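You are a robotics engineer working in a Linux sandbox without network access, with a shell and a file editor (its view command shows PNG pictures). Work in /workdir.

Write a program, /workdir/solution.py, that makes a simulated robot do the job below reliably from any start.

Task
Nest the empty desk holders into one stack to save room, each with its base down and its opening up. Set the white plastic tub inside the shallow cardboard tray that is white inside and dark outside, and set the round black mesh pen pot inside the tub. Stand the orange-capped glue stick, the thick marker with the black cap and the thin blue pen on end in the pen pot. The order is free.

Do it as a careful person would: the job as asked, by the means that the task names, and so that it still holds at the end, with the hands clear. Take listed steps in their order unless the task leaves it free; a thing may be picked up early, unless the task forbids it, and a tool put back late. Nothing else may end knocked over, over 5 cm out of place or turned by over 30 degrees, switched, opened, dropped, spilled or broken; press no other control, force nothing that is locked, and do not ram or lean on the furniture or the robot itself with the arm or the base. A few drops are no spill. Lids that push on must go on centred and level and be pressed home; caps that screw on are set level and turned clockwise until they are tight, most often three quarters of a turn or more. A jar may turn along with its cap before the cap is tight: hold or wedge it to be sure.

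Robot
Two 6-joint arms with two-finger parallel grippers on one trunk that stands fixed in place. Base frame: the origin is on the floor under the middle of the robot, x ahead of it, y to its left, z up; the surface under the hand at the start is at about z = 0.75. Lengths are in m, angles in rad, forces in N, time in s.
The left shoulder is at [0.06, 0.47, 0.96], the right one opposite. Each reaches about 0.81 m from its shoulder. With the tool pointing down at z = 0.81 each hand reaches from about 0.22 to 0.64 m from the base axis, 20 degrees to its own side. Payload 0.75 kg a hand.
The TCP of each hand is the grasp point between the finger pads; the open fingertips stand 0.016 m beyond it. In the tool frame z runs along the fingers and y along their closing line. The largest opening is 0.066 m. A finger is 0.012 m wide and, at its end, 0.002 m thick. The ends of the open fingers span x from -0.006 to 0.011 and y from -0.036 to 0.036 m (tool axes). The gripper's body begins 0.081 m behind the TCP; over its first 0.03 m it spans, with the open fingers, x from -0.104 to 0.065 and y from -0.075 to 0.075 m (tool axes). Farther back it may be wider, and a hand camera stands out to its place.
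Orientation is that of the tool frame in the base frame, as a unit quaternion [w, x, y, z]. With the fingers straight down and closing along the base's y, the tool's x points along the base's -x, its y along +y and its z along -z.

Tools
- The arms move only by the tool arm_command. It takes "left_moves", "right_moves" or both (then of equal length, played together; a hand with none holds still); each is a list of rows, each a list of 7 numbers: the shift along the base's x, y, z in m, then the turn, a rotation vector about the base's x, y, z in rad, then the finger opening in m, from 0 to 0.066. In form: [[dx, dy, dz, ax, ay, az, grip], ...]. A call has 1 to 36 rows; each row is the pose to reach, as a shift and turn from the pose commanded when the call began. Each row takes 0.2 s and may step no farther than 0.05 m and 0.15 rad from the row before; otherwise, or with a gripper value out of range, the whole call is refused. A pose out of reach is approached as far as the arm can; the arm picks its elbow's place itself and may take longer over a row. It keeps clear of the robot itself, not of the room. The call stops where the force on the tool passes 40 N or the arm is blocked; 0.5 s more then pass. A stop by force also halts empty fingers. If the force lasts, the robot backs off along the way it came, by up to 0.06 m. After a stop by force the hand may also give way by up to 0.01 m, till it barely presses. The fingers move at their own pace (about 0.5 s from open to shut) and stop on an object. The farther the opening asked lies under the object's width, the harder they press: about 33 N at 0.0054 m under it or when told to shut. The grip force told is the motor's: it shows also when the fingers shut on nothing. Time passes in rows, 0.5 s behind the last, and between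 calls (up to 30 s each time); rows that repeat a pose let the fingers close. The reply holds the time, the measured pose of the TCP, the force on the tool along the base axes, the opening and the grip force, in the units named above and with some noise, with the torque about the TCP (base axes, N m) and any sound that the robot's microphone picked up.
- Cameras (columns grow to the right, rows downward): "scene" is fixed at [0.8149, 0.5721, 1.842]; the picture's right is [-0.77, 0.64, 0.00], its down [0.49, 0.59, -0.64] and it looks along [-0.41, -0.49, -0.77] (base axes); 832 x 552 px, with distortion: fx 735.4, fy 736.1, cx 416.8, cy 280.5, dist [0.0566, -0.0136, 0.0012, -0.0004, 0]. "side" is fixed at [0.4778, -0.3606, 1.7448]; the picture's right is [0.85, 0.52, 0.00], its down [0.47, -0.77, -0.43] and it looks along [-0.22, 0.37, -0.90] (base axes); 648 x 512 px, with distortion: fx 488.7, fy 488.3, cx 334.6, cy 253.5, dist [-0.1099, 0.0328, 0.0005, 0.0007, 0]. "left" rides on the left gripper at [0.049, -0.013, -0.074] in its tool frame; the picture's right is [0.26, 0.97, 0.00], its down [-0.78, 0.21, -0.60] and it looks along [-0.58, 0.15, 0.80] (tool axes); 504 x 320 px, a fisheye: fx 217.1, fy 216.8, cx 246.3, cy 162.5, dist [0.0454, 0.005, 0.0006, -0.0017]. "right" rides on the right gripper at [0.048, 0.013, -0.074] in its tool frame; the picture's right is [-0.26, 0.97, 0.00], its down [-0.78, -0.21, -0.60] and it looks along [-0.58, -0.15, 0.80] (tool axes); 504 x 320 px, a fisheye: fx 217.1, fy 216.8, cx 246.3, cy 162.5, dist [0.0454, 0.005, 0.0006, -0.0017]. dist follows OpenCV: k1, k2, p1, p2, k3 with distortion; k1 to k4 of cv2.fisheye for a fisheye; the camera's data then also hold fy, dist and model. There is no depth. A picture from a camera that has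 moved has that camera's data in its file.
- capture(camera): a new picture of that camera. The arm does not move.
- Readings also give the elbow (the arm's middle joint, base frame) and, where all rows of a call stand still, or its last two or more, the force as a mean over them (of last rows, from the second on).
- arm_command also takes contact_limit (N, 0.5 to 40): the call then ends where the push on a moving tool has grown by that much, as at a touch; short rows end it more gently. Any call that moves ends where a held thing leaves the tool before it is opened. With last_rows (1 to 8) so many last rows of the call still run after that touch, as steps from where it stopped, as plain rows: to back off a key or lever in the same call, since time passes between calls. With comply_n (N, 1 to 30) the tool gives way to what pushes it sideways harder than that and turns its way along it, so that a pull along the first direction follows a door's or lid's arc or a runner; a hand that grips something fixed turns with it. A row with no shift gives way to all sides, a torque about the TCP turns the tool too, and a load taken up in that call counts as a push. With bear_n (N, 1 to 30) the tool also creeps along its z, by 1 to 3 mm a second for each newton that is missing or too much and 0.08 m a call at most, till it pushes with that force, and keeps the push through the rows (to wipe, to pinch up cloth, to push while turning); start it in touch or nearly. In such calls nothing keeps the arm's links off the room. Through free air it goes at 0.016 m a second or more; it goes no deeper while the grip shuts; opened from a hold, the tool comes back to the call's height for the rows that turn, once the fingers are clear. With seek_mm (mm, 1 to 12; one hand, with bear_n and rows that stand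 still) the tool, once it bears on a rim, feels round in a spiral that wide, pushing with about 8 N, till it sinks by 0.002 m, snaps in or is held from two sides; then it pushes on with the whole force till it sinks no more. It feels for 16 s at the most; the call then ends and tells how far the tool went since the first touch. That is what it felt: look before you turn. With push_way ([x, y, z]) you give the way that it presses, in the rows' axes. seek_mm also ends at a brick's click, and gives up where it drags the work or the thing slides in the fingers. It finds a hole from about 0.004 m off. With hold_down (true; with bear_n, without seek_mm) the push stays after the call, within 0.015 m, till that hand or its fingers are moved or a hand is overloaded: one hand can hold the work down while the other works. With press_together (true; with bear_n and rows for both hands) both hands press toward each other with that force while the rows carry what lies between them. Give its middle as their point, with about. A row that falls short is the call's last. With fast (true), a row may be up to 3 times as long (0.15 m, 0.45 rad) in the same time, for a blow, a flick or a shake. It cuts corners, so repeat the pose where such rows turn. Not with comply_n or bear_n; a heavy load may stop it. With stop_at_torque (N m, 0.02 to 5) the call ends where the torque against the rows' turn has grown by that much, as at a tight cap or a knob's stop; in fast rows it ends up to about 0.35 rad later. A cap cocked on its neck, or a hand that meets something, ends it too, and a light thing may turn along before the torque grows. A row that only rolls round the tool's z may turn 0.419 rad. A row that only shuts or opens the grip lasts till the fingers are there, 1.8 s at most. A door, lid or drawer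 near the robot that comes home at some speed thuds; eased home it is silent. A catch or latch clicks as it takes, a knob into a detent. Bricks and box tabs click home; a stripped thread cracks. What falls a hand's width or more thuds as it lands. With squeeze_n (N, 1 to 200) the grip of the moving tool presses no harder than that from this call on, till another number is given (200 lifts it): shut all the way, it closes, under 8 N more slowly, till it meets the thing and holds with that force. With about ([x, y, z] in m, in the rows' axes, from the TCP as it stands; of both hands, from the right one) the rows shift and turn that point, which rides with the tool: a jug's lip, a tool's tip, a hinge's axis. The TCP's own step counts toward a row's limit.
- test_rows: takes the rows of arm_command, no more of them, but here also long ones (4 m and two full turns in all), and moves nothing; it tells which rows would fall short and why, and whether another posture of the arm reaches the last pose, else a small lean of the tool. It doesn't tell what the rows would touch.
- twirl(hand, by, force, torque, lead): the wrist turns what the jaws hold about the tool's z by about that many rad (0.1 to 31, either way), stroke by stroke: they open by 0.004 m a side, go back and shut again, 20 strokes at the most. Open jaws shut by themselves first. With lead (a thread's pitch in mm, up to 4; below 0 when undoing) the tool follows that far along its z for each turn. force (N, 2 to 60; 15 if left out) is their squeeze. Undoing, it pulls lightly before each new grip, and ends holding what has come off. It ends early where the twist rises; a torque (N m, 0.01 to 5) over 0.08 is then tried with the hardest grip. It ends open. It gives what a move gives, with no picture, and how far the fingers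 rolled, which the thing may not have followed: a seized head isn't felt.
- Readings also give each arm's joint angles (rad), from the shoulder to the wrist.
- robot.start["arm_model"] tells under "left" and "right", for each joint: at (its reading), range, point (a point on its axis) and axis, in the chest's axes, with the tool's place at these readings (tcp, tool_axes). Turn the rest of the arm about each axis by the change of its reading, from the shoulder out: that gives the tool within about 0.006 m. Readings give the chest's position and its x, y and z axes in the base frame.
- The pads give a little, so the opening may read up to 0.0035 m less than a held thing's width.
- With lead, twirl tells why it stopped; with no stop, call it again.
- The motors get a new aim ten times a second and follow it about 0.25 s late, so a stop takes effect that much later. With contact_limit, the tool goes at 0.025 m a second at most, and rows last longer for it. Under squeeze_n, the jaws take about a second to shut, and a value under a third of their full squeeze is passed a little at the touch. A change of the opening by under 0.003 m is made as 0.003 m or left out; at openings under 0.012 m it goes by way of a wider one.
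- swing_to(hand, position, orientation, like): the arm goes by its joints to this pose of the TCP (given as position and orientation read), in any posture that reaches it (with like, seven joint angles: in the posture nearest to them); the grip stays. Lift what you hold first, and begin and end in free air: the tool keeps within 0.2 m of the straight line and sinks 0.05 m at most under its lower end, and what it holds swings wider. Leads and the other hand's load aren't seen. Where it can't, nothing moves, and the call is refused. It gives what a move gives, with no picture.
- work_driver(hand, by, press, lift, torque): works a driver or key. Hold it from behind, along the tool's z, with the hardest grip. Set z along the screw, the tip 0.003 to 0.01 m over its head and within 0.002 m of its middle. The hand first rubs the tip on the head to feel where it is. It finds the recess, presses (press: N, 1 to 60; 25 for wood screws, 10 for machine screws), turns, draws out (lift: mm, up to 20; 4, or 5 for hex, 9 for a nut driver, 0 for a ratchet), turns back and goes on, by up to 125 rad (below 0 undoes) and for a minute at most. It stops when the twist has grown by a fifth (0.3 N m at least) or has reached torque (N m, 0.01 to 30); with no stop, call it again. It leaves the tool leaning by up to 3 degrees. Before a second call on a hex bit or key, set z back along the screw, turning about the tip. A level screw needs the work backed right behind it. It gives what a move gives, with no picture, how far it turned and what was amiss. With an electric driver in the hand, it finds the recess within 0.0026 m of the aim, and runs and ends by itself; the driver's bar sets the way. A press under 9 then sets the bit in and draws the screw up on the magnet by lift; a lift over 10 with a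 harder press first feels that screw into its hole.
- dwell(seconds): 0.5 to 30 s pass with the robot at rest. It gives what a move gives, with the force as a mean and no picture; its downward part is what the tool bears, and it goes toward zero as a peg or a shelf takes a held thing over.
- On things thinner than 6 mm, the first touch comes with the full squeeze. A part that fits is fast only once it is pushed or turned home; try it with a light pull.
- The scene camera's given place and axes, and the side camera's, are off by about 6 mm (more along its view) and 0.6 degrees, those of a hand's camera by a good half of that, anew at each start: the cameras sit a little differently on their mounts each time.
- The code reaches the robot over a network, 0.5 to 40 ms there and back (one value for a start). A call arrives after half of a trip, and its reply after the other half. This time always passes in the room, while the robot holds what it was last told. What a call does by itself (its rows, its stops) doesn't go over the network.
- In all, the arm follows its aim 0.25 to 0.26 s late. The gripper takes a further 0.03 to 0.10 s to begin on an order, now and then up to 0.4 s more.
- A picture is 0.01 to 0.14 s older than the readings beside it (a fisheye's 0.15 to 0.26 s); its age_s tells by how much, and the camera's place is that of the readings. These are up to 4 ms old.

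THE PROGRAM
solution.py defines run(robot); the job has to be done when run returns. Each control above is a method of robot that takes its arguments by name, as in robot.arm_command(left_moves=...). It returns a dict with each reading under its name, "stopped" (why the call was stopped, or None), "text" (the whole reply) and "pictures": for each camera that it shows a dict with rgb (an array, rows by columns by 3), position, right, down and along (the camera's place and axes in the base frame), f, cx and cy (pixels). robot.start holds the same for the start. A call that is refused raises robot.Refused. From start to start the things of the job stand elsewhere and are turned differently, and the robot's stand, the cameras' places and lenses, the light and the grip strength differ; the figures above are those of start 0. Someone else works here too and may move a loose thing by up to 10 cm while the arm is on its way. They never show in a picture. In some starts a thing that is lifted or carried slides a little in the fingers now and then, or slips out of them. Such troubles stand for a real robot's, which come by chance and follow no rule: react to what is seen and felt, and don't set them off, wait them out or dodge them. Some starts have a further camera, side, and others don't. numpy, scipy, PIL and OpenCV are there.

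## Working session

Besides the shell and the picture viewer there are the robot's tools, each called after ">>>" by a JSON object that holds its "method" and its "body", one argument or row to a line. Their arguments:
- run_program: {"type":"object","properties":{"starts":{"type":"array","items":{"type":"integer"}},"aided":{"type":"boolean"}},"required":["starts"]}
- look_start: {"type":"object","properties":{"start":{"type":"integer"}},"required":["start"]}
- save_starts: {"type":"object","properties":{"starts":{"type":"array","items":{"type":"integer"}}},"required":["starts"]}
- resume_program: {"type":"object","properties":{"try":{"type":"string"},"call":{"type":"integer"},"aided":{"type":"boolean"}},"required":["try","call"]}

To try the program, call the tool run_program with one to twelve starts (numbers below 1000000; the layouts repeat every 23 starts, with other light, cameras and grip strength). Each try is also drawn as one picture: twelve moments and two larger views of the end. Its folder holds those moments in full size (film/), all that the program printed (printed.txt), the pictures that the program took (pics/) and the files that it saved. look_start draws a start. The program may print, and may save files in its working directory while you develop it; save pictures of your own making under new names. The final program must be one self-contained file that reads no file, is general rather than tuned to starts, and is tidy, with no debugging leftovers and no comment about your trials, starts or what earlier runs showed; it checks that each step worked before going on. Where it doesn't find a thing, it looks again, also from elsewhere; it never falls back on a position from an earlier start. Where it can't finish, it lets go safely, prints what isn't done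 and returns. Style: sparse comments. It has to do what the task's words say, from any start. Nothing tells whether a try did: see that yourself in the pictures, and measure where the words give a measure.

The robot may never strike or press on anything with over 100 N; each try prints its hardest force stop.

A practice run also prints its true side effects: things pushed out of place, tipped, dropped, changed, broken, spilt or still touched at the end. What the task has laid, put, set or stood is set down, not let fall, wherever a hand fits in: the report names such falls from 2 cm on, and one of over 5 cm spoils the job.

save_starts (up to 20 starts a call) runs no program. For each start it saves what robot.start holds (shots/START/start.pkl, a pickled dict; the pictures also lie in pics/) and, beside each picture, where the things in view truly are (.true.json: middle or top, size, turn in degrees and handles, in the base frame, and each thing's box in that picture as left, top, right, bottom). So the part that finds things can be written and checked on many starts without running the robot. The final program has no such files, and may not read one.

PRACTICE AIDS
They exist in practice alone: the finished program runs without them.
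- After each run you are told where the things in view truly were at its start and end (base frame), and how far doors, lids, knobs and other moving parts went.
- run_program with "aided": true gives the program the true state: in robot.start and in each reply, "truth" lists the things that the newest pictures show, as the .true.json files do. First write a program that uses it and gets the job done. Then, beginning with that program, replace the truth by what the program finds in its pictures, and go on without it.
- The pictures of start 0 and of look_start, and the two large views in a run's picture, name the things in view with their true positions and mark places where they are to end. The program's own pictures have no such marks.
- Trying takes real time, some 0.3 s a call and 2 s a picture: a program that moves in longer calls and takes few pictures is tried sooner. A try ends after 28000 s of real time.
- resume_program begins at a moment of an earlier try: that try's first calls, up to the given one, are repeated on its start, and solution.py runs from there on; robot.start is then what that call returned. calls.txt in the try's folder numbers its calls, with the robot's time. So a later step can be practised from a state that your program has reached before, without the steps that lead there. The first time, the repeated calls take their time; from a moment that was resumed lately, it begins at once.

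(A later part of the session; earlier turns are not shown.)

>>> {"method": "run_program", "body": {
  "starts": [128,137,138,139,140,141,142,143,144,145,146,147],
  "aided": true
}}

```text
start 128: the program ran to its end; ended at 745 s after 370 calls; force stops 0; side effects: none; picture: runs/023_start128/film.png
truly, at the start (base frame, m): white tub middle [0.472, -0.224, 0.8], turned -163.0 degrees; cardboard tray top [0.421, 0.043, 0.751], turned -83.0 degrees; pen pot middle [0.222, 0.354, 0.799], turned -135.0 degrees; white tub top [0.472, -0.224, 0.753], turned -163.0 degrees; glue stick middle [0.253, 0.188, 0.798], turned -126.0 degrees; pen pot top [0.222, 0.354, 0.754], turned -135.0 degrees; marker pen middle [0.453, 0.261, 0.759], turned 118.0 degrees; pen middle [0.402, 0.367, 0.755], turned -178.0 degrees; rubber stamp middle [0.407, 0.444, 0.789], turned -93.0 degrees; paper scrap middle [0.459, -0.43, 0.751], turned -123.0 degrees; paper scrap middle [0.438, -0.417, 0.752], turned 167.0 degrees; paper scrap middle [0.461, -0.407, 0.753], turned -164.0 degrees; third printed page middle [0.362, -0.822, 0.75], its own corners [[0.449, -0.633, 0.75], [0.235, -0.658, 0.75], [0.275, -1.011, 0.754], [0.489, -0.987, 0.752]], 100% lying open; second printed page middle [0.364, -0.824, 0.751], its own corners [[0.454, -0.635, 0.75], [0.239, -0.658, 0.75], [0.275, -1.012, 0.754], [0.49, -0.99, 0.752]], 100% lying open; first printed page middle [0.364, -0.825, 0.751], its own corners [[0.452, -0.636, 0.751], [0.237, -0.66, 0.751], [0.276, -1.013, 0.755], [0.49, -0.99, 0.753]], 100% lying open; slip pad middle [0.539, 0.359, 0.754], turned -78.0 degrees
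truly, at the end (base frame, m): white tub middle [0.372, 0.043, 0.802], turned -173.0 degrees; cardboard tray top [0.421, 0.043, 0.751], turned -83.0 degrees; pen pot middle [0.371, 0.042, 0.804], turned -111.0 degrees; white tub top [0.372, 0.043, 0.754], turned -173.0 degrees; glue stick middle [0.364, 0.038, 0.807], turned 165.0 degrees; pen pot top [0.371, 0.042, 0.759], turned -111.0 degrees; marker pen middle [0.359, 0.058, 0.825], turned -173.0 degrees; pen middle [0.382, 0.047, 0.819], turned 87.0 degrees; rubber stamp middle [0.407, 0.444, 0.789], turned -93.0 degrees; ink pad middle [0.364, 0.548, 0.757], turned -81.0 degrees; loose job slip middle [0.214, 0.504, 0.751], its own corners [[0.172, 0.553, 0.75], [0.181, 0.448, 0.75], [0.255, 0.455, 0.75], [0.246, 0.559, 0.75]], 100% lying open; ink pad lid middle [0.438, 0.56, 0.755], turned to 178.0 degrees (shut 0.0, open 178.0); paper scrap middle [0.438, -0.417, 0.752], turned 167.0 degrees; paper scrap middle [0.459, -0.43, 0.751], turned -123.0 degrees; paper scrap middle [0.461, -0.407, 0.753], turned -164.0 degrees; loose order slip middle [0.523, 0.526, 0.75], its own corners [[0.479, 0.573, 0.75], [0.494, 0.469, 0.75], [0.567, 0.48, 0.75], [0.553, 0.584, 0.75]], 100% lying open
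truly, parts that move: stapler arm turns from 0 (shut) to 5 (open) degrees: -0 at the start, -0 to -0 on the way, -0 at the end; ink pad lid turns from 0 (shut) to 178 (open) degrees: 178 at the start, 178 to 178 on the way, 178 at the end; punch lever turns from 0 (shut) to 17 (open) degrees: -0 at the start, -0 to -0 on the way, -0 at the end; staple carrier turns from 0 (shut) to 10 (open) degrees: -0 at the start, -0 to -0 on the way, -0 at the end; punch pins slides from 0 (shut) to 9 (open) mm: -0 at the start, -0 to -0 on the way, -0 at the end
Setback: the blue pen wasn't lined up.
Setback: the blue pen wasn't lined up.

start 137: the program ran to its end; ended at 594 s after 286 calls; force stops 0; side effects: none; picture: runs/023_start137/film.png
truly, at the start (base frame, m): white tub middle [0.305, -0.337, 0.8], turned -7.0 degrees; cardboard tray top [0.437, -0.055, 0.751], turned -90.0 degrees; pen pot middle [0.328, 0.156, 0.799], turned 20.0 degrees; white tub top [0.305, -0.337, 0.753], turned -7.0 degrees; glue stick middle [0.519, 0.254, 0.798], turned -129.0 degrees; pen pot top [0.328, 0.156, 0.754], turned 20.0 degrees; marker pen middle [0.547, 0.135, 0.759], turned -180.0 degrees; pen middle [0.343, 0.311, 0.755], turned 154.0 degrees; loose job slip middle [0.286, 0.414, 0.751], its own corners [[0.251, 0.468, 0.75], [0.247, 0.363, 0.75], [0.321, 0.361, 0.75], [0.325, 0.466, 0.75]], 100% lying open; paper scrap middle [0.4, -0.526, 0.752], turned 160.0 degrees; paper scrap middle [0.42, -0.48, 0.752], turned 179.0 degrees; paper scrap middle [0.424, -0.519, 0.753], turned -171.0 degrees; paper scrap middle [0.419, -0.542, 0.751], turned -130.0 degrees; ink pad middle [0.441, 0.454, 0.757], turned -88.0 degrees; rubber stamp middle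 [0.471, 0.345, 0.789], turned -100.0 degrees; ink pad lid middle [0.515, 0.457, 0.755], turned to 178.0 degrees (shut 0.0, open 178.0)
truly, at the end (base frame, m): white tub middle [0.388, -0.033, 0.802], turned 0.0 degrees; cardboard tray top [0.437, -0.055, 0.751], turned -90.0 degrees; pen pot middle [0.347, -0.037, 0.804], turned 25.0 degrees; white tub top [0.388, -0.033, 0.754], turned 0.0 degrees; glue stick middle [0.356, -0.053, 0.807], turned -170.0 degrees; pen pot top [0.347, -0.037, 0.759], turned 25.0 degrees; marker pen middle [0.343, -0.025, 0.826], turned -136.0 degrees; pen middle [0.32, -0.049, 0.829], turned -170.0 degrees; paper scrap middle [0.4, -0.526, 0.752], turned 160.0 degrees; paper scrap middle [0.424, -0.519, 0.753], turned -171.0 degrees; paper scrap middle [0.419, -0.542, 0.751], turned -130.0 degrees; paper scrap middle [0.42, -0.48, 0.752], turned 179.0 degrees; loose job slip middle [0.286, 0.414, 0.751], its own corners [[0.251, 0.468, 0.75], [0.247, 0.363, 0.75], [0.321, 0.361, 0.75], [0.325, 0.466, 0.75]], 100% lying open; ink pad middle [0.441, 0.454, 0.757], turned -88.0 degrees; rubber stamp middle [0.471, 0.345, 0.789], turned -100.0 degrees; ink pad lid middle [0.515, 0.457, 0.755], turned to 178.0 degrees (shut 0.0, open 178.0)
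truly, parts that move: ink pad lid turns from 0 (shut) to 178 (open) degrees: 178 at the start, 178 to 178 on the way, 178 at the end; stapler arm turns from 0 (shut) to 5 (open) degrees: -0 at the start, -0 to -0 on the way, -0 at the end; staple magazine slides from 0 (shut) to 60 (open) mm: 0 at the start, 0 to 0 on the way, 0 at the end; staple carrier turns from 0 (shut) to 10 (open) degrees: -0 at the start, -0 to -0 on the way, -0 at the end; punch lever turns from 0 (shut) to 17 (open) degrees: -0 at the start, -0 to -0 on the way, -0 at the end; punch pins slides from 0 (shut) to 9 (open) mm: -0 at the start, -0 to -0 on the way, -0 at the end

start 138: the program ran to its end; ended at 513 s after 245 calls; force stops 0; side effects: none; picture: runs/023_start138/film.png
truly, at the start (base frame, m): white tub middle [0.324, -0.37, 0.8], turned -12.0 degrees; cardboard tray top [0.422, -0.092, 0.751], turned -95.0 degrees; pen pot middle [0.291, 0.262, 0.799], turned -107.0 degrees; white tub top [0.324, -0.37, 0.753], turned -12.0 degrees; glue stick middle [0.397, 0.234, 0.798], turned 26.0 degrees; pen pot top [0.291, 0.262, 0.754], turned -107.0 degrees; marker pen middle [0.56, 0.099, 0.759], turned -18.0 degrees; pen middle [0.383, 0.131, 0.755], turned -55.0 degrees; cardboard tray middle [0.413, -0.089, 0.773], turned -95.0 degrees; rubber stamp middle [0.489, 0.304, 0.789], turned -105.0 degrees; loose job slip middle [0.31, 0.382, 0.751], its own corners [[0.28, 0.439, 0.75], [0.267, 0.335, 0.75], [0.341, 0.326, 0.75], [0.353, 0.43, 0.75]], 100% lying open; slip pad middle [0.601, 0.194, 0.754], turned -90.0 degrees; ink pad middle [0.468, 0.415, 0.757], turned -93.0 degrees; ink pad lid middle [0.543, 0.411, 0.755], turned to 178.0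 degrees (shut 0.0, open 178.0); loose order slip middle [0.618, 0.342, 0.75], its own corners [[0.584, 0.397, 0.75], [0.578, 0.292, 0.75], [0.651, 0.287, 0.75], [0.658, 0.392, 0.75]], 100% lying open
truly, at the end (base frame, m): white tub middle [0.376, -0.053, 0.802], turned -4.0 degrees; cardboard tray top [0.422, -0.092, 0.751], turned -95.0 degrees; pen pot middle [0.339, -0.049, 0.804], turned -141.0 degrees; white tub top [0.376, -0.053, 0.754], turned -4.0 degrees; glue stick middle [0.347, -0.06, 0.807], turned 31.0 degrees; pen pot top [0.339, -0.049, 0.759], turned -141.0 degrees; marker pen middle [0.343, -0.032, 0.826], turned -99.0 degrees; pen middle [0.313, -0.041, 0.829], turned -43.0 degrees; paper scrap middle [0.344, -0.565, 0.752], turned 155.0 degrees; paper scrap middle [0.368, -0.521, 0.752], turned 174.0 degrees; paper scrap middle [0.368, -0.56, 0.753], turned -176.0 degrees; paper scrap middle [0.362, -0.582, 0.751], turned -135.0 degrees; loose job slip middle [0.31, 0.382, 0.751], its own corners [[0.28, 0.439, 0.75], [0.267, 0.335, 0.75], [0.341, 0.326, 0.75], [0.353, 0.43, 0.75]], 100% lying open; ink pad middle [0.468, 0.415, 0.757], turned -93.0 degrees; stapler arm middle [0.523, -0.671, 0.79], turned to -0.0 degrees (shut 0.0, open 5.0); staple magazine middle [0.524, -0.656, 0.774], slid to 0.0 (shut 0.0, open 0.06)
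truly, parts that move: ink pad lid turns from 0 (shut) to 178 (open) degrees: 178 at the start, 178 to 178 on the way, 178 at the end; stapler arm turns from 0 (shut) to 5 (open) degrees: -0 at the start, -0 to -0 on the way, -0 at the end; staple magazine slides from 0 (shut) to 60 (open) mm: 0 at the start, 0 to 0 on the way, 0 at the end; staple carrier turns from 0 (shut) to 10 (open) degrees: -0 at the start, -0 to -0 on the way, -0 at the end; punch lever turns from 0 (shut) to 17 (open) degrees: -0 at the start, -0 to -0 on the way, -0 at the end; punch pins slides from 0 (shut) to 9 (open) mm: -0 at the start, -0 to -0 on the way, -0 at the end

start 139: the program ran to its end; ended at 302 s after 142 calls; force stops 0; side effects: pen pot tipped; picture: runs/023_start139/film.png
truly, at the start (base frame, m): white tub middle [0.313, -0.397, 0.8], turned -2.0 degrees; cardboard tray top [0.417, -0.127, 0.751], turned -97.0 degrees; pen pot middle [0.285, 0.212, 0.799], turned -111.0 degrees; white tub top [0.313, -0.397, 0.753], turned -2.0 degrees; glue stick middle [0.502, 0.137, 0.798], turned 147.0 degrees; pen pot top [0.285, 0.212, 0.754], turned -111.0 degrees; marker pen middle [0.566, 0.05, 0.759], turned 0.0 degrees; pen middle [0.445, 0.202, 0.755], turned 172.0 degrees; rubber stamp middle [0.499, 0.266, 0.789], turned -107.0 degrees; loose job slip middle [0.322, 0.344, 0.751], its own corners [[0.294, 0.402, 0.75], [0.278, 0.298, 0.75], [0.351, 0.287, 0.75], [0.367, 0.391, 0.75]], 100% lying open; cardboard tray middle [0.409, -0.124, 0.773], turned -97.0 degrees; ink pad middle [0.483, 0.377, 0.757], turned -95.0 degrees; slip pad middle [0.607, 0.152, 0.754], turned -92.0 degrees; ink pad lid middle [0.556, 0.371, 0.755], turned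 to 178.0 degrees (shut 0.0, open 178.0); loose order slip middle [0.628, 0.292, 0.75], its own corners [[0.597, 0.348, 0.75], [0.586, 0.244, 0.75], [0.66, 0.236, 0.75], [0.671, 0.341, 0.75]], 100% lying open
truly, at the end (base frame, m): white tub middle [0.376, -0.084, 0.802], turned -7.0 degrees; cardboard tray top [0.417, -0.127, 0.751], turned -97.0 degrees; pen pot middle [0.32, -0.069, 0.795], turned 176.0 degrees; white tub top [0.376, -0.084, 0.754], turned -7.0 degrees; glue stick middle [0.502, 0.137, 0.798], turned 147.0 degrees; pen pot top [0.317, -0.114, 0.795], turned 176.0 degrees; marker pen middle [0.566, 0.05, 0.759], turned 0.0 degrees; pen middle [0.445, 0.202, 0.755], turned 172.0 degrees; paper scrap middle [0.346, -0.56, 0.752], turned 172.0 degrees; paper scrap middle [0.321, -0.603, 0.752], turned 153.0 degrees; paper scrap middle [0.345, -0.599, 0.753], turned -178.0 degrees; paper scrap middle [0.338, -0.621, 0.751], turned -137.0 degrees; loose job slip middle [0.322, 0.344, 0.751], its own corners [[0.294, 0.402, 0.75], [0.278, 0.298, 0.75], [0.351, 0.287, 0.75], [0.367, 0.391, 0.75]], 100% lying open; stapler arm middle [0.495, -0.717, 0.79], turned to -0.0 degrees (shut 0.0, open 5.0); ink pad middle [0.483, 0.377, 0.757], turned -95.0 degrees; staple magazine middle [0.497, -0.701, 0.774], slid to 0.0 (shut 0.0, open 0.06)
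truly, parts that move: ink pad lid turns from 0 (shut) to 178 (open) degrees: 178 at the start, 178 to 178 on the way, 178 at the end; stapler arm turns from 0 (shut) to 5 (open) degrees: -0 at the start, -0 to -0 on the way, -0 at the end; staple magazine slides from 0 (shut) to 60 (open) mm: 0 at the start, 0 to 0 on the way, 0 at the end; staple carrier turns from 0 (shut) to 10 (open) degrees: -0 at the start, -0 to -0 on the way, -0 at the end; punch lever turns from 0 (shut) to 17 (open) degrees: -0 at the start, -0 to -0 on the way, -0 at the end
Setback: the pen pot wasn't lined up.
Setback: the pen pot is out of reach.
Setback: the pen pot is out of reach.
Setback: the pen pot is out of reach.
Setback: the pen pot is out of reach.
Setback: the pen pot is out of reach.
Setback: the pen pot is out of reach.
Setback: the pen pot is out of reach.
Setback: the pen pot is out of reach.
Setback: the pen pot is out of reach.
Setback: the pen pot is out of reach.
Setback: the pen pot is out of reach.
Setback: the pen pot is out of reach.
Setback: the pen pot is out of reach.
Setback: the pen pot is out of reach.
Setback: the pen pot is out of reach.
Setback: the pen pot is out of reach.
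Not done: the pen pot isn't seen in the white tub.
Not done: the glue stick isn't seen in the pen pot.
Not done: the marker isn't seen in the pen pot.
Not done: the blue pen isn't seen in the pen pot.

start 140: the program ran to its end; ended at 554 s after 267 calls; force stops 0; side effects: none; picture: runs/023_start140/film.png
truly, at the start (base frame, m): white tub middle [0.406, -0.205, 0.8], turned 9.0 degrees; cardboard tray top [0.47, 0.054, 0.751], turned -83.0 degrees; pen pot middle [0.272, 0.239, 0.799], turned -36.0 degrees; white tub top [0.406, -0.205, 0.753], turned 9.0 degrees; glue stick middle [0.496, 0.313, 0.798], turned 89.0 degrees; pen pot top [0.272, 0.239, 0.754], turned -36.0 degrees; marker pen middle [0.534, 0.25, 0.759], turned -154.0 degrees; pen middle [0.403, 0.365, 0.755], turned 27.0 degrees; cardboard tray middle [0.461, 0.055, 0.773], turned -83.0 degrees; rubber stamp middle [0.458, 0.455, 0.789], turned -93.0 degrees; loose job slip middle [0.266, 0.506, 0.751], its own corners [[0.225, 0.555, 0.75], [0.234, 0.451, 0.75], [0.307, 0.457, 0.75], [0.299, 0.561, 0.75]], 100% lying open; slip pad middle [0.589, 0.369, 0.754], turned -78.0 degrees; ink pad middle [0.416, 0.56, 0.757], turned -81.0 degrees; ink pad lid middle [0.489, 0.571, 0.755], turned to 178.0 degrees (shut 0.0, open 178.0); loose order slip middle [0.576, 0.527, 0.75], its own corners [[0.532, 0.574, 0.75], [0.546, 0.47, 0.75], [0.62, 0.48, 0.75], [0.606, 0.584, 0.75]], 100% lying open
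truly, at the end (base frame, m): white tub middle [0.424, 0.023, 0.802], turned 6.0 degrees; cardboard tray top [0.47, 0.054, 0.751], turned -83.0 degrees; pen pot middle [0.389, 0.018, 0.804], turned 12.0 degrees; white tub top [0.424, 0.023, 0.754], turned 6.0 degrees; glue stick middle [0.408, 0.011, 0.807], turned 102.0 degrees; pen pot top [0.389, 0.018, 0.759], turned 12.0 degrees; marker pen middle [0.389, 0.0, 0.825], turned -51.0 degrees; pen middle [0.377, 0.022, 0.818], turned 39.0 degrees; loose job slip middle [0.266, 0.506, 0.751], its own corners [[0.225, 0.555, 0.75], [0.234, 0.451, 0.75], [0.307, 0.457, 0.75], [0.299, 0.561, 0.75]], 100% lying open; ink pad middle [0.416, 0.56, 0.757], turned -81.0 degrees; rubber stamp middle [0.458, 0.455, 0.789], turned -93.0 degrees; ink pad lid middle [0.489, 0.571, 0.755], turned to 178.0 degrees (shut 0.0, open 178.0); paper scrap middle [0.486, -0.416, 0.752], turned 167.0 degrees; paper scrap middle [0.507, -0.429, 0.751], turned -124.0 degrees; paper scrap middle [0.509, -0.406, 0.753], turned -164.0 degrees; paper scrap middle [0.5, -0.368, 0.752], turned -174.0 degrees
truly, parts that move: ink pad lid turns from 0 (shut) to 178 (open) degrees: 178 at the start, 178 to 178 on the way, 178 at the end; staple magazine slides from 0 (shut) to 60 (open) mm: 0 at the start, 0 to 0 on the way, 0 at the end; stapler arm turns from 0 (shut) to 5 (open) degrees: -0 at the start, -0 to -0 on the way, -0 at the end; punch lever turns from 0 (shut) to 17 (open) degrees: -0 at the start, -0 to -0 on the way, -0 at the end; punch pins slides from 0 (shut) to 9 (open) mm: -0 at the start, -0 to -0 on the way, -0 at the end
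Setback: the fingers missed the blue pen.

start 141: the program ran to its end; ended at 538 s after 260 calls; force stops 0; side effects: none; picture: runs/023_start141/film.png
truly, at the start (base frame, m): white tub middle [0.357, -0.268, 0.8], turned 176.0 degrees; cardboard tray top [0.459, -0.001, 0.751], turned -90.0 degrees; pen pot middle [0.272, 0.334, 0.799], turned -174.0 degrees; white tub top [0.357, -0.268, 0.753], turned 176.0 degrees; glue stick middle [0.559, 0.173, 0.798], turned 4.0 degrees; pen pot top [0.272, 0.334, 0.754], turned -174.0 degrees; marker pen middle [0.524, 0.274, 0.759], turned 76.0 degrees; pen middle [0.404, 0.325, 0.755], turned -140.0 degrees; cardboard tray middle [0.451, 0.002, 0.773], turned -90.0 degrees; rubber stamp middle [0.497, 0.399, 0.789], turned -100.0 degrees; loose job slip middle [0.313, 0.451, 0.751], its own corners [[0.278, 0.505, 0.75], [0.274, 0.4, 0.75], [0.347, 0.397, 0.75], [0.352, 0.502, 0.75]], 100% lying open; ink pad middle [0.468, 0.508, 0.757], turned -88.0 degrees; ink pad lid middle [0.542, 0.51, 0.755], turned to 178.0 degrees (shut 0.0, open 178.0); slip pad middle [0.617, 0.298, 0.754], turned -85.0 degrees; loose order slip middle [0.623, 0.434, 0.75], its own corners [[0.585, 0.486, 0.75], [0.586, 0.381, 0.75], [0.66, 0.382, 0.75], [0.659, 0.487, 0.75]], 100% lying open
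truly, at the end (base frame, m): white tub middle [0.431, 0.004, 0.802], turned 179.0 degrees; cardboard tray top [0.459, -0.001, 0.751], turned -90.0 degrees; pen pot middle [0.392, 0.008, 0.804], turned -141.0 degrees; white tub top [0.431, 0.004, 0.754], turned 179.0 degrees; glue stick middle [0.403, -0.001, 0.807], turned 0.0 degrees; pen pot top [0.392, 0.008, 0.759], turned -141.0 degrees; marker pen middle [0.391, 0.025, 0.826], turned -161.0 degrees; pen middle [0.379, 0.012, 0.82], turned 96.0 degrees; loose job slip middle [0.313, 0.451, 0.751], its own corners [[0.278, 0.505, 0.75], [0.274, 0.4, 0.75], [0.347, 0.397, 0.75], [0.352, 0.502, 0.75]], 100% lying open; paper scrap middle [0.417, -0.491, 0.752], turned 160.0 degrees; paper scrap middle [0.437, -0.506, 0.751], turned -131.0 degrees; paper scrap middle [0.441, -0.484, 0.753], turned -171.0 degrees; paper scrap middle [0.438, -0.445, 0.752], turned 178.0 degrees; rubber stamp middle [0.497, 0.399, 0.789], turned -100.0 degrees; stapler arm middle [0.604, -0.584, 0.79], turned to -0.0 degrees (shut 0.0, open 5.0); staple carrier middle [0.604, -0.585, 0.778], turned to -0.0 degrees (shut 0.0, open 10.0)
truly, parts that move: ink pad lid turns from 0 (shut) to 178 (open) degrees: 178 at the start, 178 to 178 on the way, 178 at the end; stapler arm turns from 0 (shut) to 5 (open) degrees: -0 at the start, -0 to -0 on the way, -0 at the end; staple magazine slides from 0 (shut) to 60 (open) mm: 0 at the start, 0 to 0 on the way, 0 at the end; staple carrier turns from 0 (shut) to 10 (open) degrees: -0 at the start, -0 to -0 on the way, -0 at the end; punch lever turns from 0 (shut) to 17 (open) degrees: -0 at the start, -0 to -0 on the way, -0 at the end; punch pins slides from 0 (shut) to 9 (open) mm: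 -0 at the start, -0 to -0 on the way, -0 at the end
Setback: the pen pot isn't where it was.

start 142: the program ran to its end; ended at 511 s after 249 calls; force stops 0; side effects: none; picture: runs/023_start142/film.png
truly, at the start (base frame, m): white tub middle [0.501, -0.282, 0.8], turned -176.0 degrees; cardboard tray top [0.439, -0.007, 0.751], turned -93.0 degrees; pen pot middle [0.251, 0.3, 0.799], turned -60.0 degrees; white tub top [0.501, -0.282, 0.753], turned -176.0 degrees; glue stick middle [0.392, 0.233, 0.798], turned -90.0 degrees; pen pot top [0.251, 0.3, 0.754], turned -60.0 degrees; marker pen middle [0.586, 0.169, 0.759], turned 163.0 degrees; pen middle [0.422, 0.359, 0.755], turned 78.0 degrees; cardboard tray middle [0.431, -0.003, 0.773], turned -93.0 degrees; rubber stamp middle [0.496, 0.391, 0.789], turned -103.0 degrees; loose job slip middle [0.315, 0.455, 0.751], its own corners [[0.283, 0.511, 0.75], [0.273, 0.406, 0.75], [0.347, 0.4, 0.75], [0.356, 0.504, 0.75]], 100% lying open; slip pad middle [0.611, 0.284, 0.754], turned -88.0 degrees; ink pad middle [0.472, 0.501, 0.757], turned -91.0 degrees; ink pad lid middle [0.547, 0.5, 0.755], turned to 178.0 degrees (shut 0.0, open 178.0); loose order slip middle [0.623, 0.423, 0.75], its own corners [[0.588, 0.477, 0.75], [0.584, 0.372, 0.75], [0.658, 0.369, 0.75], [0.662, 0.474, 0.75]], 100% lying open
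truly, at the end (base frame, m): white tub middle [0.431, -0.002, 0.802], turned 179.0 degrees; cardboard tray top [0.439, -0.007, 0.751], turned -93.0 degrees; pen pot middle [0.395, -0.004, 0.804], turned -106.0 degrees; white tub top [0.431, -0.002, 0.754], turned 179.0 degrees; glue stick middle [0.396, -0.02, 0.807], turned -111.0 degrees; pen pot top [0.395, -0.004, 0.759], turned -106.0 degrees; marker pen middle [0.395, 0.012, 0.826], turned -77.0 degrees; pen middle [0.4, -0.004, 0.818], turned -13.0 degrees; loose job slip middle [0.315, 0.455, 0.751], its own corners [[0.283, 0.511, 0.75], [0.273, 0.406, 0.75], [0.347, 0.4, 0.75], [0.356, 0.504, 0.75]], 100% lying open; paper scrap middle [0.373, -0.491, 0.752], turned 157.0 degrees; paper scrap middle [0.391, -0.507, 0.751], turned -133.0 degrees; paper scrap middle [0.397, -0.485, 0.753], turned -174.0 degrees; paper scrap middle [0.396, -0.446, 0.752], turned 176.0 degrees; ink pad middle [0.472, 0.501, 0.757], turned -91.0 degrees; rubber stamp middle [0.496, 0.391, 0.789], turned -103.0 degrees; stapler arm middle [0.554, -0.593, 0.79], turned to -0.0 degrees (shut 0.0, open 5.0)
truly, parts that move: ink pad lid turns from 0 (shut) to 178 (open) degrees: 178 at the start, 178 to 178 on the way, 178 at the end; stapler arm turns from 0 (shut) to 5 (open) degrees: -0 at the start, -0 to -0 on the way, -0 at the end; staple magazine slides from 0 (shut) to 60 (open) mm: 0 at the start, 0 to 0 on the way, 0 at the end; staple carrier turns from 0 (shut) to 10 (open) degrees: -0 at the start, -0 to -0 on the way, -0 at the end; punch lever turns from 0 (shut) to 17 (open) degrees: -0 at the start, -0 to -0 on the way, -0 at the end; punch pins slides from 0 (shut) to 9 (open) mm: -0 at the start, -0 to -0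 on the way, -0 at the end

start 143: the program ran to its end; ended at 496 s after 245 calls; force stops 0; side effects: none; picture: runs/023_start143/film.png
truly, at the start (base frame, m): white tub middle [0.486, -0.205, 0.8], turned -174.0 degrees; cardboard tray top [0.496, -0.003, 0.751], turned -84.0 degrees; pen pot middle [0.223, 0.237, 0.799], turned -62.0 degrees; white tub top [0.486, -0.205, 0.753], turned -174.0 degrees; glue stick middle [0.339, 0.153, 0.798], turned -70.0 degrees; pen pot top [0.223, 0.237, 0.754], turned -62.0 degrees; marker pen middle [0.609, 0.216, 0.759], turned -170.0 degrees; pen middle [0.353, 0.278, 0.755], turned 116.0 degrees; cardboard tray middle [0.487, -0.002, 0.773], turned -84.0 degrees; rubber stamp middle [0.49, 0.398, 0.789], turned -94.0 degrees; loose job slip middle [0.297, 0.464, 0.751], its own corners [[0.257, 0.514, 0.75], [0.264, 0.409, 0.75], [0.337, 0.414, 0.75], [0.33, 0.519, 0.75]], 100% lying open; slip pad middle [0.62, 0.311, 0.754], turned -79.0 degrees; ink pad middle [0.449, 0.503, 0.757], turned -82.0 degrees; ink pad lid middle [0.522, 0.514, 0.755], turned to 178.0 degrees (shut 0.0, open 178.0)
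truly, at the end (base frame, m): white tub middle [0.451, -0.002, 0.802], turned -176.0 degrees; cardboard tray top [0.496, -0.003, 0.751], turned -84.0 degrees; pen pot middle [0.412, -0.002, 0.804], turned -26.0 degrees; white tub top [0.451, -0.002, 0.754], turned -176.0 degrees; glue stick middle [0.417, -0.013, 0.807], turned -47.0 degrees; pen pot top [0.412, -0.002, 0.759], turned -26.0 degrees; marker pen middle [0.392, 0.004, 0.826], turned -110.0 degrees; pen middle [0.431, -0.003, 0.821], turned -73.0 degrees; loose job slip middle [0.297, 0.464, 0.751], its own corners [[0.257, 0.514, 0.75], [0.264, 0.409, 0.75], [0.337, 0.414, 0.75], [0.33, 0.519, 0.75]], 100% lying open; ink pad middle [0.449, 0.503, 0.757], turned -82.0 degrees; rubber stamp middle [0.49, 0.398, 0.789], turned -94.0 degrees; paper scrap middle [0.504, -0.461, 0.752], turned 166.0 degrees; ink pad lid middle [0.522, 0.514, 0.755], turned to 178.0 degrees (shut 0.0, open 178.0); paper scrap middle [0.525, -0.475, 0.751], turned -124.0 degrees; paper scrap middle [0.527, -0.452, 0.753], turned -165.0 degrees; paper scrap middle [0.519, -0.413, 0.752], turned -175.0 degrees
truly, parts that move: ink pad lid turns from 0 (shut) to 178 (open) degrees: 178 at the start, 178 to 178 on the way, 178 at the end; staple magazine slides from 0 (shut) to 60 (open) mm: 0 at the start, 0 to 0 on the way, 0 at the end; stapler arm turns from 0 (shut) to 5 (open) degrees: -0 at the start, -0 to -0 on the way, -0 at the end; staple carrier turns from 0 (shut) to 10 (open) degrees: -0 at the start, -0 to -0 on the way, -0 at the end; punch lever turns from 0 (shut) to 17 (open) degrees: -0 at the start, -0 to -0 on the way, -0 at the end; punch pins slides from 0 (shut) to 9 (open) mm: -0 at the start, -0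 to -0 on the way, -0 at the end

start 144: the program ran to its end; ended at 624 s after 288 calls; force stops 0; side effects: none; picture: runs/023_start144/film.png
truly, at the start (base frame, m): white tub middle [0.462, -0.169, 0.8], turned -177.0 degrees; cardboard tray top [0.48, 0.033, 0.751], turned -87.0 degrees; pen pot middle [0.281, 0.237, 0.799], turned -124.0 degrees; white tub top [0.462, -0.169, 0.753], turned -177.0 degrees; glue stick middle [0.515, 0.273, 0.798], turned 84.0 degrees; pen pot top [0.281, 0.237, 0.754], turned -124.0 degrees; marker pen middle [0.53, 0.214, 0.759], turned 21.0 degrees; pen middle [0.392, 0.377, 0.755], turned -5.0 degrees; rubber stamp middle [0.493, 0.434, 0.789], turned -97.0 degrees; loose job slip middle [0.304, 0.488, 0.751], its own corners [[0.266, 0.539, 0.75], [0.269, 0.434, 0.75], [0.342, 0.436, 0.75], [0.34, 0.541, 0.75]], 100% lying open; ink pad middle [0.457, 0.541, 0.757], turned -85.0 degrees; cardboard tray middle [0.472, 0.035, 0.773], turned -87.0 degrees; ink pad lid middle [0.53, 0.548, 0.755], turned to 178.0 degrees (shut 0.0, open 178.0); slip pad middle [0.618, 0.341, 0.754], turned -82.0 degrees; loose order slip middle [0.615, 0.49, 0.75], its own corners [[0.574, 0.54, 0.75], [0.582, 0.435, 0.75], [0.655, 0.44, 0.75], [0.648, 0.545, 0.75]], 100% lying open
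truly, at the end (base frame, m): white tub middle [0.434, 0.008, 0.802], turned -178.0 degrees; cardboard tray top [0.48, 0.033, 0.751], turned -87.0 degrees; pen pot middle [0.396, 0.006, 0.804], turned -108.0 degrees; glue stick middle [0.403, -0.007, 0.807], turned 49.0 degrees; pen pot top [0.396, 0.006, 0.759], turned -108.0 degrees; marker pen middle [0.389, 0.023, 0.826], turned 104.0 degrees; pen middle [0.369, 0.01, 0.828], turned -42.0 degrees; loose job slip middle [0.304, 0.488, 0.751], its own corners [[0.266, 0.539, 0.75], [0.269, 0.434, 0.75], [0.342, 0.436, 0.75], [0.34, 0.541, 0.75]], 100% lying open; ink pad middle [0.457, 0.541, 0.757], turned -85.0 degrees; rubber stamp middle [0.493, 0.434, 0.789], turned -97.0 degrees; paper scrap middle [0.469, -0.446, 0.752], turned 163.0 degrees; paper scrap middle [0.489, -0.46, 0.751], turned -127.0 degrees; paper scrap middle [0.492, -0.437, 0.753], turned -168.0 degrees; paper scrap middle [0.486, -0.399, 0.752], turned -178.0 degrees; ink pad lid middle [0.53, 0.548, 0.755], turned to 178.0 degrees (shut 0.0, open 178.0)
truly, parts that move: ink pad lid turns from 0 (shut) to 178 (open) degrees: 178 at the start, 178 to 178 on the way, 178 at the end; staple magazine slides from 0 (shut) to 60 (open) mm: 0 at the start, 0 to 0 on the way, 0 at the end; stapler arm turns from 0 (shut) to 5 (open) degrees: -0 at the start, -0 to -0 on the way, -0 at the end; punch lever turns from 0 (shut) to 17 (open) degrees: -0 at the start, -0 to -0 on the way, -0 at the end; punch pins slides from 0 (shut) to 9 (open) mm: -0 at the start, -0 to -0 on the way, -0 at the end
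Setback: the marker isn't where it was.

start 145: the program ran to its end; ended at 581 s after 275 calls; force stops 0; side effects: none; picture: runs/023_start145/film.png
truly, at the start (base frame, m): white tub middle [0.392, -0.231, 0.8], turned 179.0 degrees; cardboard tray top [0.426, -0.031, 0.751], turned -91.0 degrees; pen pot middle [0.356, 0.249, 0.799], turned -8.0 degrees; white tub top [0.392, -0.231, 0.753], turned 179.0 degrees; glue stick middle [0.485, 0.279, 0.798], turned -54.0 degrees; pen pot top [0.356, 0.249, 0.754], turned -8.0 degrees; marker pen middle [0.574, 0.131, 0.759], turned -7.0 degrees; pen middle [0.432, 0.259, 0.755], turned -91.0 degrees; rubber stamp middle [0.469, 0.368, 0.789], turned -101.0 degrees; cardboard tray middle [0.418, -0.028, 0.773], turned -91.0 degrees; loose job slip middle [0.285, 0.422, 0.751], its own corners [[0.251, 0.476, 0.75], [0.245, 0.371, 0.75], [0.319, 0.367, 0.75], [0.325, 0.472, 0.75]], 100% lying open; slip pad middle [0.587, 0.266, 0.754], turned -86.0 degrees; ink pad middle [0.441, 0.477, 0.757], turned -89.0 degrees; ink pad lid middle [0.515, 0.479, 0.755], turned to 178.0 degrees (shut 0.0, open 178.0); loose order slip middle [0.595, 0.4, 0.75], its own corners [[0.558, 0.453, 0.75], [0.558, 0.348, 0.75], [0.631, 0.348, 0.75], [0.632, 0.453, 0.75]], 100% lying open
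truly, at the end (base frame, m): white tub middle [0.399, -0.025, 0.802], turned -180.0 degrees; cardboard tray top [0.426, -0.03, 0.751], turned -91.0 degrees; pen pot middle [0.363, -0.026, 0.804], turned -43.0 degrees; white tub top [0.399, -0.025, 0.754], turned -180.0 degrees; glue stick middle [0.366, -0.044, 0.807], turned -98.0 degrees; pen pot top [0.363, -0.026, 0.759], turned -43.0 degrees; marker pen middle [0.359, -0.014, 0.826], turned -117.0 degrees; pen middle [0.388, -0.015, 0.829], turned -139.0 degrees; paper scrap middle [0.378, -0.521, 0.752], turned 159.0 degrees; paper scrap middle [0.402, -0.515, 0.753], turned -172.0 degrees; paper scrap middle [0.397, -0.537, 0.751], turned -131.0 degrees; loose job slip middle [0.285, 0.422, 0.751], its own corners [[0.251, 0.476, 0.75], [0.245, 0.371, 0.75], [0.319, 0.367, 0.75], [0.325, 0.472, 0.75]], 100% lying open; paper scrap middle [0.399, -0.476, 0.752], turned 178.0 degrees; ink pad middle [0.441, 0.477, 0.757], turned -89.0 degrees; rubber stamp middle [0.469, 0.368, 0.789], turned -101.0 degrees; ink pad lid middle [0.515, 0.479, 0.755], turned to 178.0 degrees (shut 0.0, open 178.0)
truly, parts that move: ink pad lid turns from 0 (shut) to 178 (open) degrees: 178 at the start, 178 to 178 on the way, 178 at the end; stapler arm turns from 0 (shut) to 5 (open) degrees: -0 at the start, -0 to -0 on the way, -0 at the end; staple magazine slides from 0 (shut) to 60 (open) mm: 0 at the start, 0 to 0 on the way, 0 at the end; punch lever turns from 0 (shut) to 17 (open) degrees: -0 at the start, -0 to -0 on the way, -0 at the end; punch pins slides from 0 (shut) to 9 (open) mm: -0 at the start, -0 to -0 on the way, -0 at the end

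start 146: the program ran to its end; ended at 578 s after 275 calls; force stops 0; side effects: none; picture: runs/023_start146/film.png
truly, at the start (base frame, m): white tub middle [0.388, -0.231, 0.8], turned 178.0 degrees; cardboard tray top [0.425, -0.032, 0.751], turned -92.0 degrees; pen pot middle [0.305, 0.272, 0.799], turned -58.0 degrees; white tub top [0.388, -0.231, 0.753], turned 178.0 degrees; glue stick middle [0.52, 0.259, 0.798], turned 81.0 degrees; pen pot top [0.305, 0.272, 0.754], turned -58.0 degrees; marker pen middle [0.52, 0.146, 0.759], turned 19.0 degrees; pen middle [0.424, 0.321, 0.755], turned 94.0 degrees; rubber stamp middle [0.475, 0.366, 0.789], turned -102.0 degrees; cardboard tray middle [0.417, -0.029, 0.773], turned -92.0 degrees; loose job slip middle [0.293, 0.462, 0.751], its own corners [[0.26, 0.517, 0.75], [0.253, 0.413, 0.75], [0.327, 0.407, 0.75], [0.334, 0.512, 0.75]], 100% lying open; slip pad middle [0.591, 0.262, 0.754], turned -87.0 degrees; ink pad middle [0.449, 0.476, 0.757], turned -90.0 degrees; ink pad lid middle [0.523, 0.476, 0.755], turned to 178.0 degrees (shut 0.0, open 178.0); loose order slip middle [0.603, 0.436, 0.75], its own corners [[0.567, 0.489, 0.75], [0.565, 0.384, 0.75], [0.639, 0.382, 0.75], [0.641, 0.487, 0.75]], 100% lying open
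truly, at the end (base frame, m): white tub middle [0.397, -0.026, 0.802], turned 177.0 degrees; cardboard tray top [0.425, -0.032, 0.751], turned -92.0 degrees; pen pot middle [0.352, -0.018, 0.804], turned -108.0 degrees; white tub top [0.397, -0.026, 0.754], turned 177.0 degrees; glue stick middle [0.353, -0.025, 0.807], turned 15.0 degrees; pen pot top [0.352, -0.018, 0.759], turned -108.0 degrees; marker pen middle [0.356, 0.001, 0.826], turned -148.0 degrees; pen middle [0.339, -0.034, 0.821], turned 129.0 degrees; loose job slip middle [0.293, 0.462, 0.751], its own corners [[0.26, 0.517, 0.75], [0.253, 0.413, 0.75], [0.327, 0.407, 0.75], [0.334, 0.512, 0.75]], 100% lying open; paper scrap middle [0.37, -0.482, 0.752], turned 158.0 degrees; paper scrap middle [0.389, -0.499, 0.751], turned -132.0 degrees; paper scrap middle [0.394, -0.476, 0.753], turned -173.0 degrees; paper scrap middle [0.392, -0.437, 0.752], turned 177.0 degrees; ink pad middle [0.449, 0.476, 0.757], turned -90.0 degrees; rubber stamp middle [0.475, 0.366, 0.789], turned -102.0 degrees; stapler arm middle [0.553, -0.581, 0.79], turned to -0.0 degrees (shut 0.0, open 5.0)
truly, parts that move: ink pad lid turns from 0 (shut) to 178 (open) degrees: 178 at the start, 178 to 178 on the way, 178 at the end; stapler arm turns from 0 (shut) to 5 (open) degrees: -0 at the start, -0 to -0 on the way, -0 at the end; staple magazine slides from 0 (shut) to 60 (open) mm: 0 at the start, 0 to 0 on the way, 0 at the end; staple carrier turns from 0 (shut) to 10 (open) degrees: -0 at the start, -0 to -0 on the way, -0 at the end; punch lever turns from 0 (shut) to 17 (open) degrees: -0 at the start, -0 to -0 on the way, -0 at the end; punch pins slides from 0 (shut) to 9 (open) mm: -0 at the start, -0 to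 -0 on the way, -0 at the end

start 147: the program ran to its end; ended at 511 s after 245 calls; force stops 0; side effects: none; picture: runs/023_start147/film.png
truly, at the start (base frame, m): white tub middle [0.42, -0.197, 0.8], turned 178.0 degrees; cardboard tray top [0.456, 0.002, 0.751], turned -92.0 degrees; pen pot middle [0.243, 0.333, 0.799], turned 82.0 degrees; white tub top [0.42, -0.197, 0.753], turned 178.0 degrees; glue stick middle [0.361, 0.303, 0.798], turned -109.0 degrees; pen pot top [0.243, 0.333, 0.754], turned 82.0 degrees; marker pen middle [0.593, 0.188, 0.759], turned -22.0 degrees; pen middle [0.441, 0.276, 0.755], turned 104.0 degrees; rubber stamp middle [0.503, 0.401, 0.789], turned -102.0 degrees; ink pad middle [0.477, 0.511, 0.757], turned -90.0 degrees; loose job slip middle [0.322, 0.504, 0.751], its own corners [[0.288, 0.559, 0.75], [0.281, 0.454, 0.75], [0.355, 0.449, 0.75], [0.362, 0.554, 0.75]], 100% lying open; ink pad lid middle [0.551, 0.511, 0.755], turned to 178.0 degrees (shut 0.0, open 178.0); cardboard tray middle [0.448, 0.005, 0.773], turned -92.0 degrees; slip pad middle [0.621, 0.297, 0.754], turned -87.0 degrees; loose order slip middle [0.631, 0.48, 0.75], its own corners [[0.595, 0.533, 0.75], [0.593, 0.428, 0.75], [0.667, 0.427, 0.75], [0.669, 0.532, 0.75]], 100% lying open
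truly, at the end (base frame, m): white tub middle [0.429, 0.006, 0.802], turned 177.0 degrees; cardboard tray top [0.456, 0.002, 0.751], turned -92.0 degrees; pen pot middle [0.389, 0.011, 0.804], turned 122.0 degrees; white tub top [0.429, 0.006, 0.754], turned 177.0 degrees; glue stick middle [0.401, 0.006, 0.807], turned -156.0 degrees; pen pot top [0.389, 0.011, 0.759], turned 122.0 degrees; marker pen middle [0.38, 0.028, 0.826], turned -89.0 degrees; pen middle [0.374, -0.008, 0.83], turned -53.0 degrees; loose job slip middle [0.322, 0.504, 0.751], its own corners [[0.288, 0.559, 0.75], [0.281, 0.454, 0.75], [0.355, 0.449, 0.75], [0.362, 0.554, 0.75]], 100% lying open; paper scrap middle [0.404, -0.44, 0.752], turned 158.0 degrees; paper scrap middle [0.423, -0.456, 0.751], turned -132.0 degrees; paper scrap middle [0.428, -0.433, 0.753], turned -173.0 degrees; ink pad middle [0.477, 0.511, 0.757], turned -90.0 degrees; paper scrap middle [0.426, -0.395, 0.752], turned 177.0 degrees; rubber stamp middle [0.503, 0.401, 0.789], turned -102.0 degrees; stapler arm middle [0.588, -0.537, 0.79], turned to -0.0 degrees (shut 0.0, open 5.0)
truly, parts that move: ink pad lid turns from 0 (shut) to 178 (open) degrees: 178 at the start, 178 to 178 on the way, 178 at the end; stapler arm turns from 0 (shut) to 5 (open) degrees: -0 at the start, -0 to -0 on the way, -0 at the end; staple carrier turns from 0 (shut) to 10 (open) degrees: -0 at the start, -0 to -0 on the way, -0 at the end; staple magazine slides from 0 (shut) to 60 (open) mm: 0 at the start, 0 to 0 on the way, 0 at the end; punch lever turns from 0 (shut) to 17 (open) degrees: -0 at the start, -0 to -0 on the way, -0 at the end; punch pins slides from 0 (shut) to 9 (open) mm: -0 at the start, -0 to -0 on the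 way, -0 at the end
```

```bash
cd /workdir; awk '/fetch === pen pot/{f=1} f' runs/023_start139/dbg.txt | cut -c1-150 | grep -v "track True white\|track True card" | head -62
```

```text
 70   fetch === pen pot
 70    best_grasp 2.5 [252 211 843] h-91 t24 camlow 
 71    go l [252 210 903] h-91 t24 camlow e[ 0  0 -1] 0.4d w45.9 
 72    track True pen pot @[289 214 799] lean 0 sup 0.72/0.88 err [4 2 0] tilt 0 
 72    best_grasp 2.9 [250 214 843] h-90 t24 camlow 
 73    slide l [250 214 881] h-90 t24 camlow e[0 1 1] 0.4d w45.9 
 74    track True pen pot @[288 216 799] lean 0 sup 0.65/0.81 err [3 4 0] tilt 0 
 74    best_grasp 2.7 [249 216 844] h-90 t24 camlow 
 75    slide l [249 216 874] h-90 t24 camlow e[1 0 0] 0.3d w45.9 
 78    advance l [249 216 844] h-90 t24 camlow e[ 0  0 -1] 0.4d w45.9 lag[0, -1, -1] 
 80    slide l [249 216 882] h-90 t24 camlow e[-2  4 -3] 0.7d w2.5 
 82    go r [ 428 -169  991] h130 t45 camlow e[-1  0 -1] 0.6d w65.8 
 83    go l [299 -75 975] h-98 t24 camlow e[ 0 -1 -2] 0.9d w2.5 
 85    inspect True pen pot @[340 -36 914] lean 43 sup 0.87/1.51 err [  6  40 -18] tilt 2 hold [65 36 36] [-0.92, 0.01, -0.4] 
 86    go l [ 306  -50 1006] h-107 t67 camlow e[ 1 -2  0] 0.2d w2.5 
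 88    inspect True pen pot @[ 332 -100  926] lean 19 sup 0.92/1.71 err [ -2 -12 -49] tilt 43 hold [58 37 67] [-0.74, 0.05, -0.68] 
 89    go l [ 306  -50 1018] h-118 t47 camlow e[ 0  0 -3] 0.5d w2.5 
 91    inspect True pen pot @[333 -79 927] lean 2 sup 0.81/1.73 err [  3   2 -51] tilt 24 hold [58 36 69] [-0.73, 0.08, -0.68] 
 92    slide l [ 307  -48 1003] h-117 t47 camlow e[ 0 -1 -2] 0.2d w2.5 
 94    inspect True pen pot @[356 -62 927] lean 18 sup 0.89/1.67 err [ 23  19 -39] tilt 24 hold [66 42 43] [-0.9, -0.01, -0.43] 
 94    TROUBLE deliver the pen pot wasn't lined up
 95    go r [ 217 -104  991] h10 t45 camlow e[ 1  1 -1] 0.3d w65.8 
 96    go l [ 302  -48 1012] h-105 t65 camlow e[-1  0 -2] 0.5d w2.5 
 98    inspect True pen pot @[338 -62 932] lean 3 sup 0.78/1.50 err [  7  20 -46] tilt 41 hold [69 41 36] [-0.92, 0.02, -0.4] 
 99    slide l [301 -54 992] h-105 t66 camlow e[2 1 0] 0.5d w2.5 
101    inspect True pen pot @[343 -62 918] lean 9 sup 0.87/1.43 err [ 10  26 -44] tilt 43 hold [70 40 29] [-0.97, 0.02, -0.25] 
102    go r [ 178  -24 1021] h-20 t45 camlow e[-1  0 -1] 0.7d w65.8 
103    go l [ 306  -45 1006] h-111 t75 camlow e[-2  0 -3] 0.9d w2.5 
105    inspect True pen pot @[340 -66 928] lean 2 sup 0.64/1.26 err [ 11  20 -49] tilt 51 hold [71 41 26] [-0.97, 0.01, -0.23] 
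106    slide l [304 -47 991] h-112 t77 camlow e[1 0 1] 0.2d w2.5 
108    inspect True pen pot @[340 -72 918] lean 1 sup 0.66/1.25 err [ 11  18 -49] tilt 53 hold [71 41 26] [-0.97, 0.01, -0.24] 
109    slide l [305 -47 989] h-112 t76 camlow e[0 0 0] 0.2d w2.5 
115    advance l [305 -47 887] h-112 t76 camlow e[0 0 1] 0.2d w2.5 lag[-2, -1, -2, -1, -1, 1] 
120    advance l [305 -47 855] h-112 t76 camlow e[-1  0 12] 0.9d w2.5 TOUCH lag[-1, 1, -1, 5] 
122    inspect False pen pot @[339 -73 793] lean 1 sup 0.14/0.36 err [ 13  17 -49] tilt 53 hold [71 41 26] [-0.97, 0.01, -0.24] 
124    review ===
125     go l [ 300  520 1080] h0 t0 camlow e[-1  0 -1] 0.5d w25.5 
126     go r [ 337  -89 1041] h-158 t0 camhi e[ 1  1 -2] 0.6d w65.8 
128     go r [ 340 -207 1003] h85 t30 camlow e[ 0  1 -1] 0.6d w65.8 
130     go r [ 210  -40 1003] h-20 t30 camlow e[-1  0  0] 0.3d w65.8 
132     go r [ 206 -201  962] h40 t45 camlow e[ 2  0 -3] 0.5d w65.8 
133     track False pen pot @[339 -73 793] lean 1 sup 0.70/3.24 err [19 -4 -2] tilt 90 
133   find pen pot
134    go r [ 265  -80 1030] h-5 t15 camlow e[-1  0 -1] 0.3d w65.8 
136    go r [ 381 -134 1030] h115 t15 camlow e[0 1 0] 0.5d w65.8 
138    go r [ 273 -189 1003] h55 t30 camlow e[ 1  0 -2] 0.6d w65.8 
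140    go r [162 -23 962] h-20 t45 camlow e[0 1 0] 0.1d w65.8 
141    seek True pen pot @[323 -65 792] lean 86 sup 2.67/3.46 err [ 3  4 -3] tilt 90 
141   find pen pot @[323 -65 792] lean 86 sup 2.67/3.46 err [ 3  4 -3] tilt 90 
141   fetch === pen pot
141    best_grasp None 
141    best_grasp None 
141    TROUBLE fetch the pen pot is out of reach
141   fetch === pen pot
141    best_grasp None 
141    best_grasp None 
141    TROUBLE fetch the pen pot is out of reach
141   fetch === pen pot
141    best_grasp None 
141    best_grasp None 
141    TROUBLE fetch the pen pot is out of reach
141   fetch === pen pot
```

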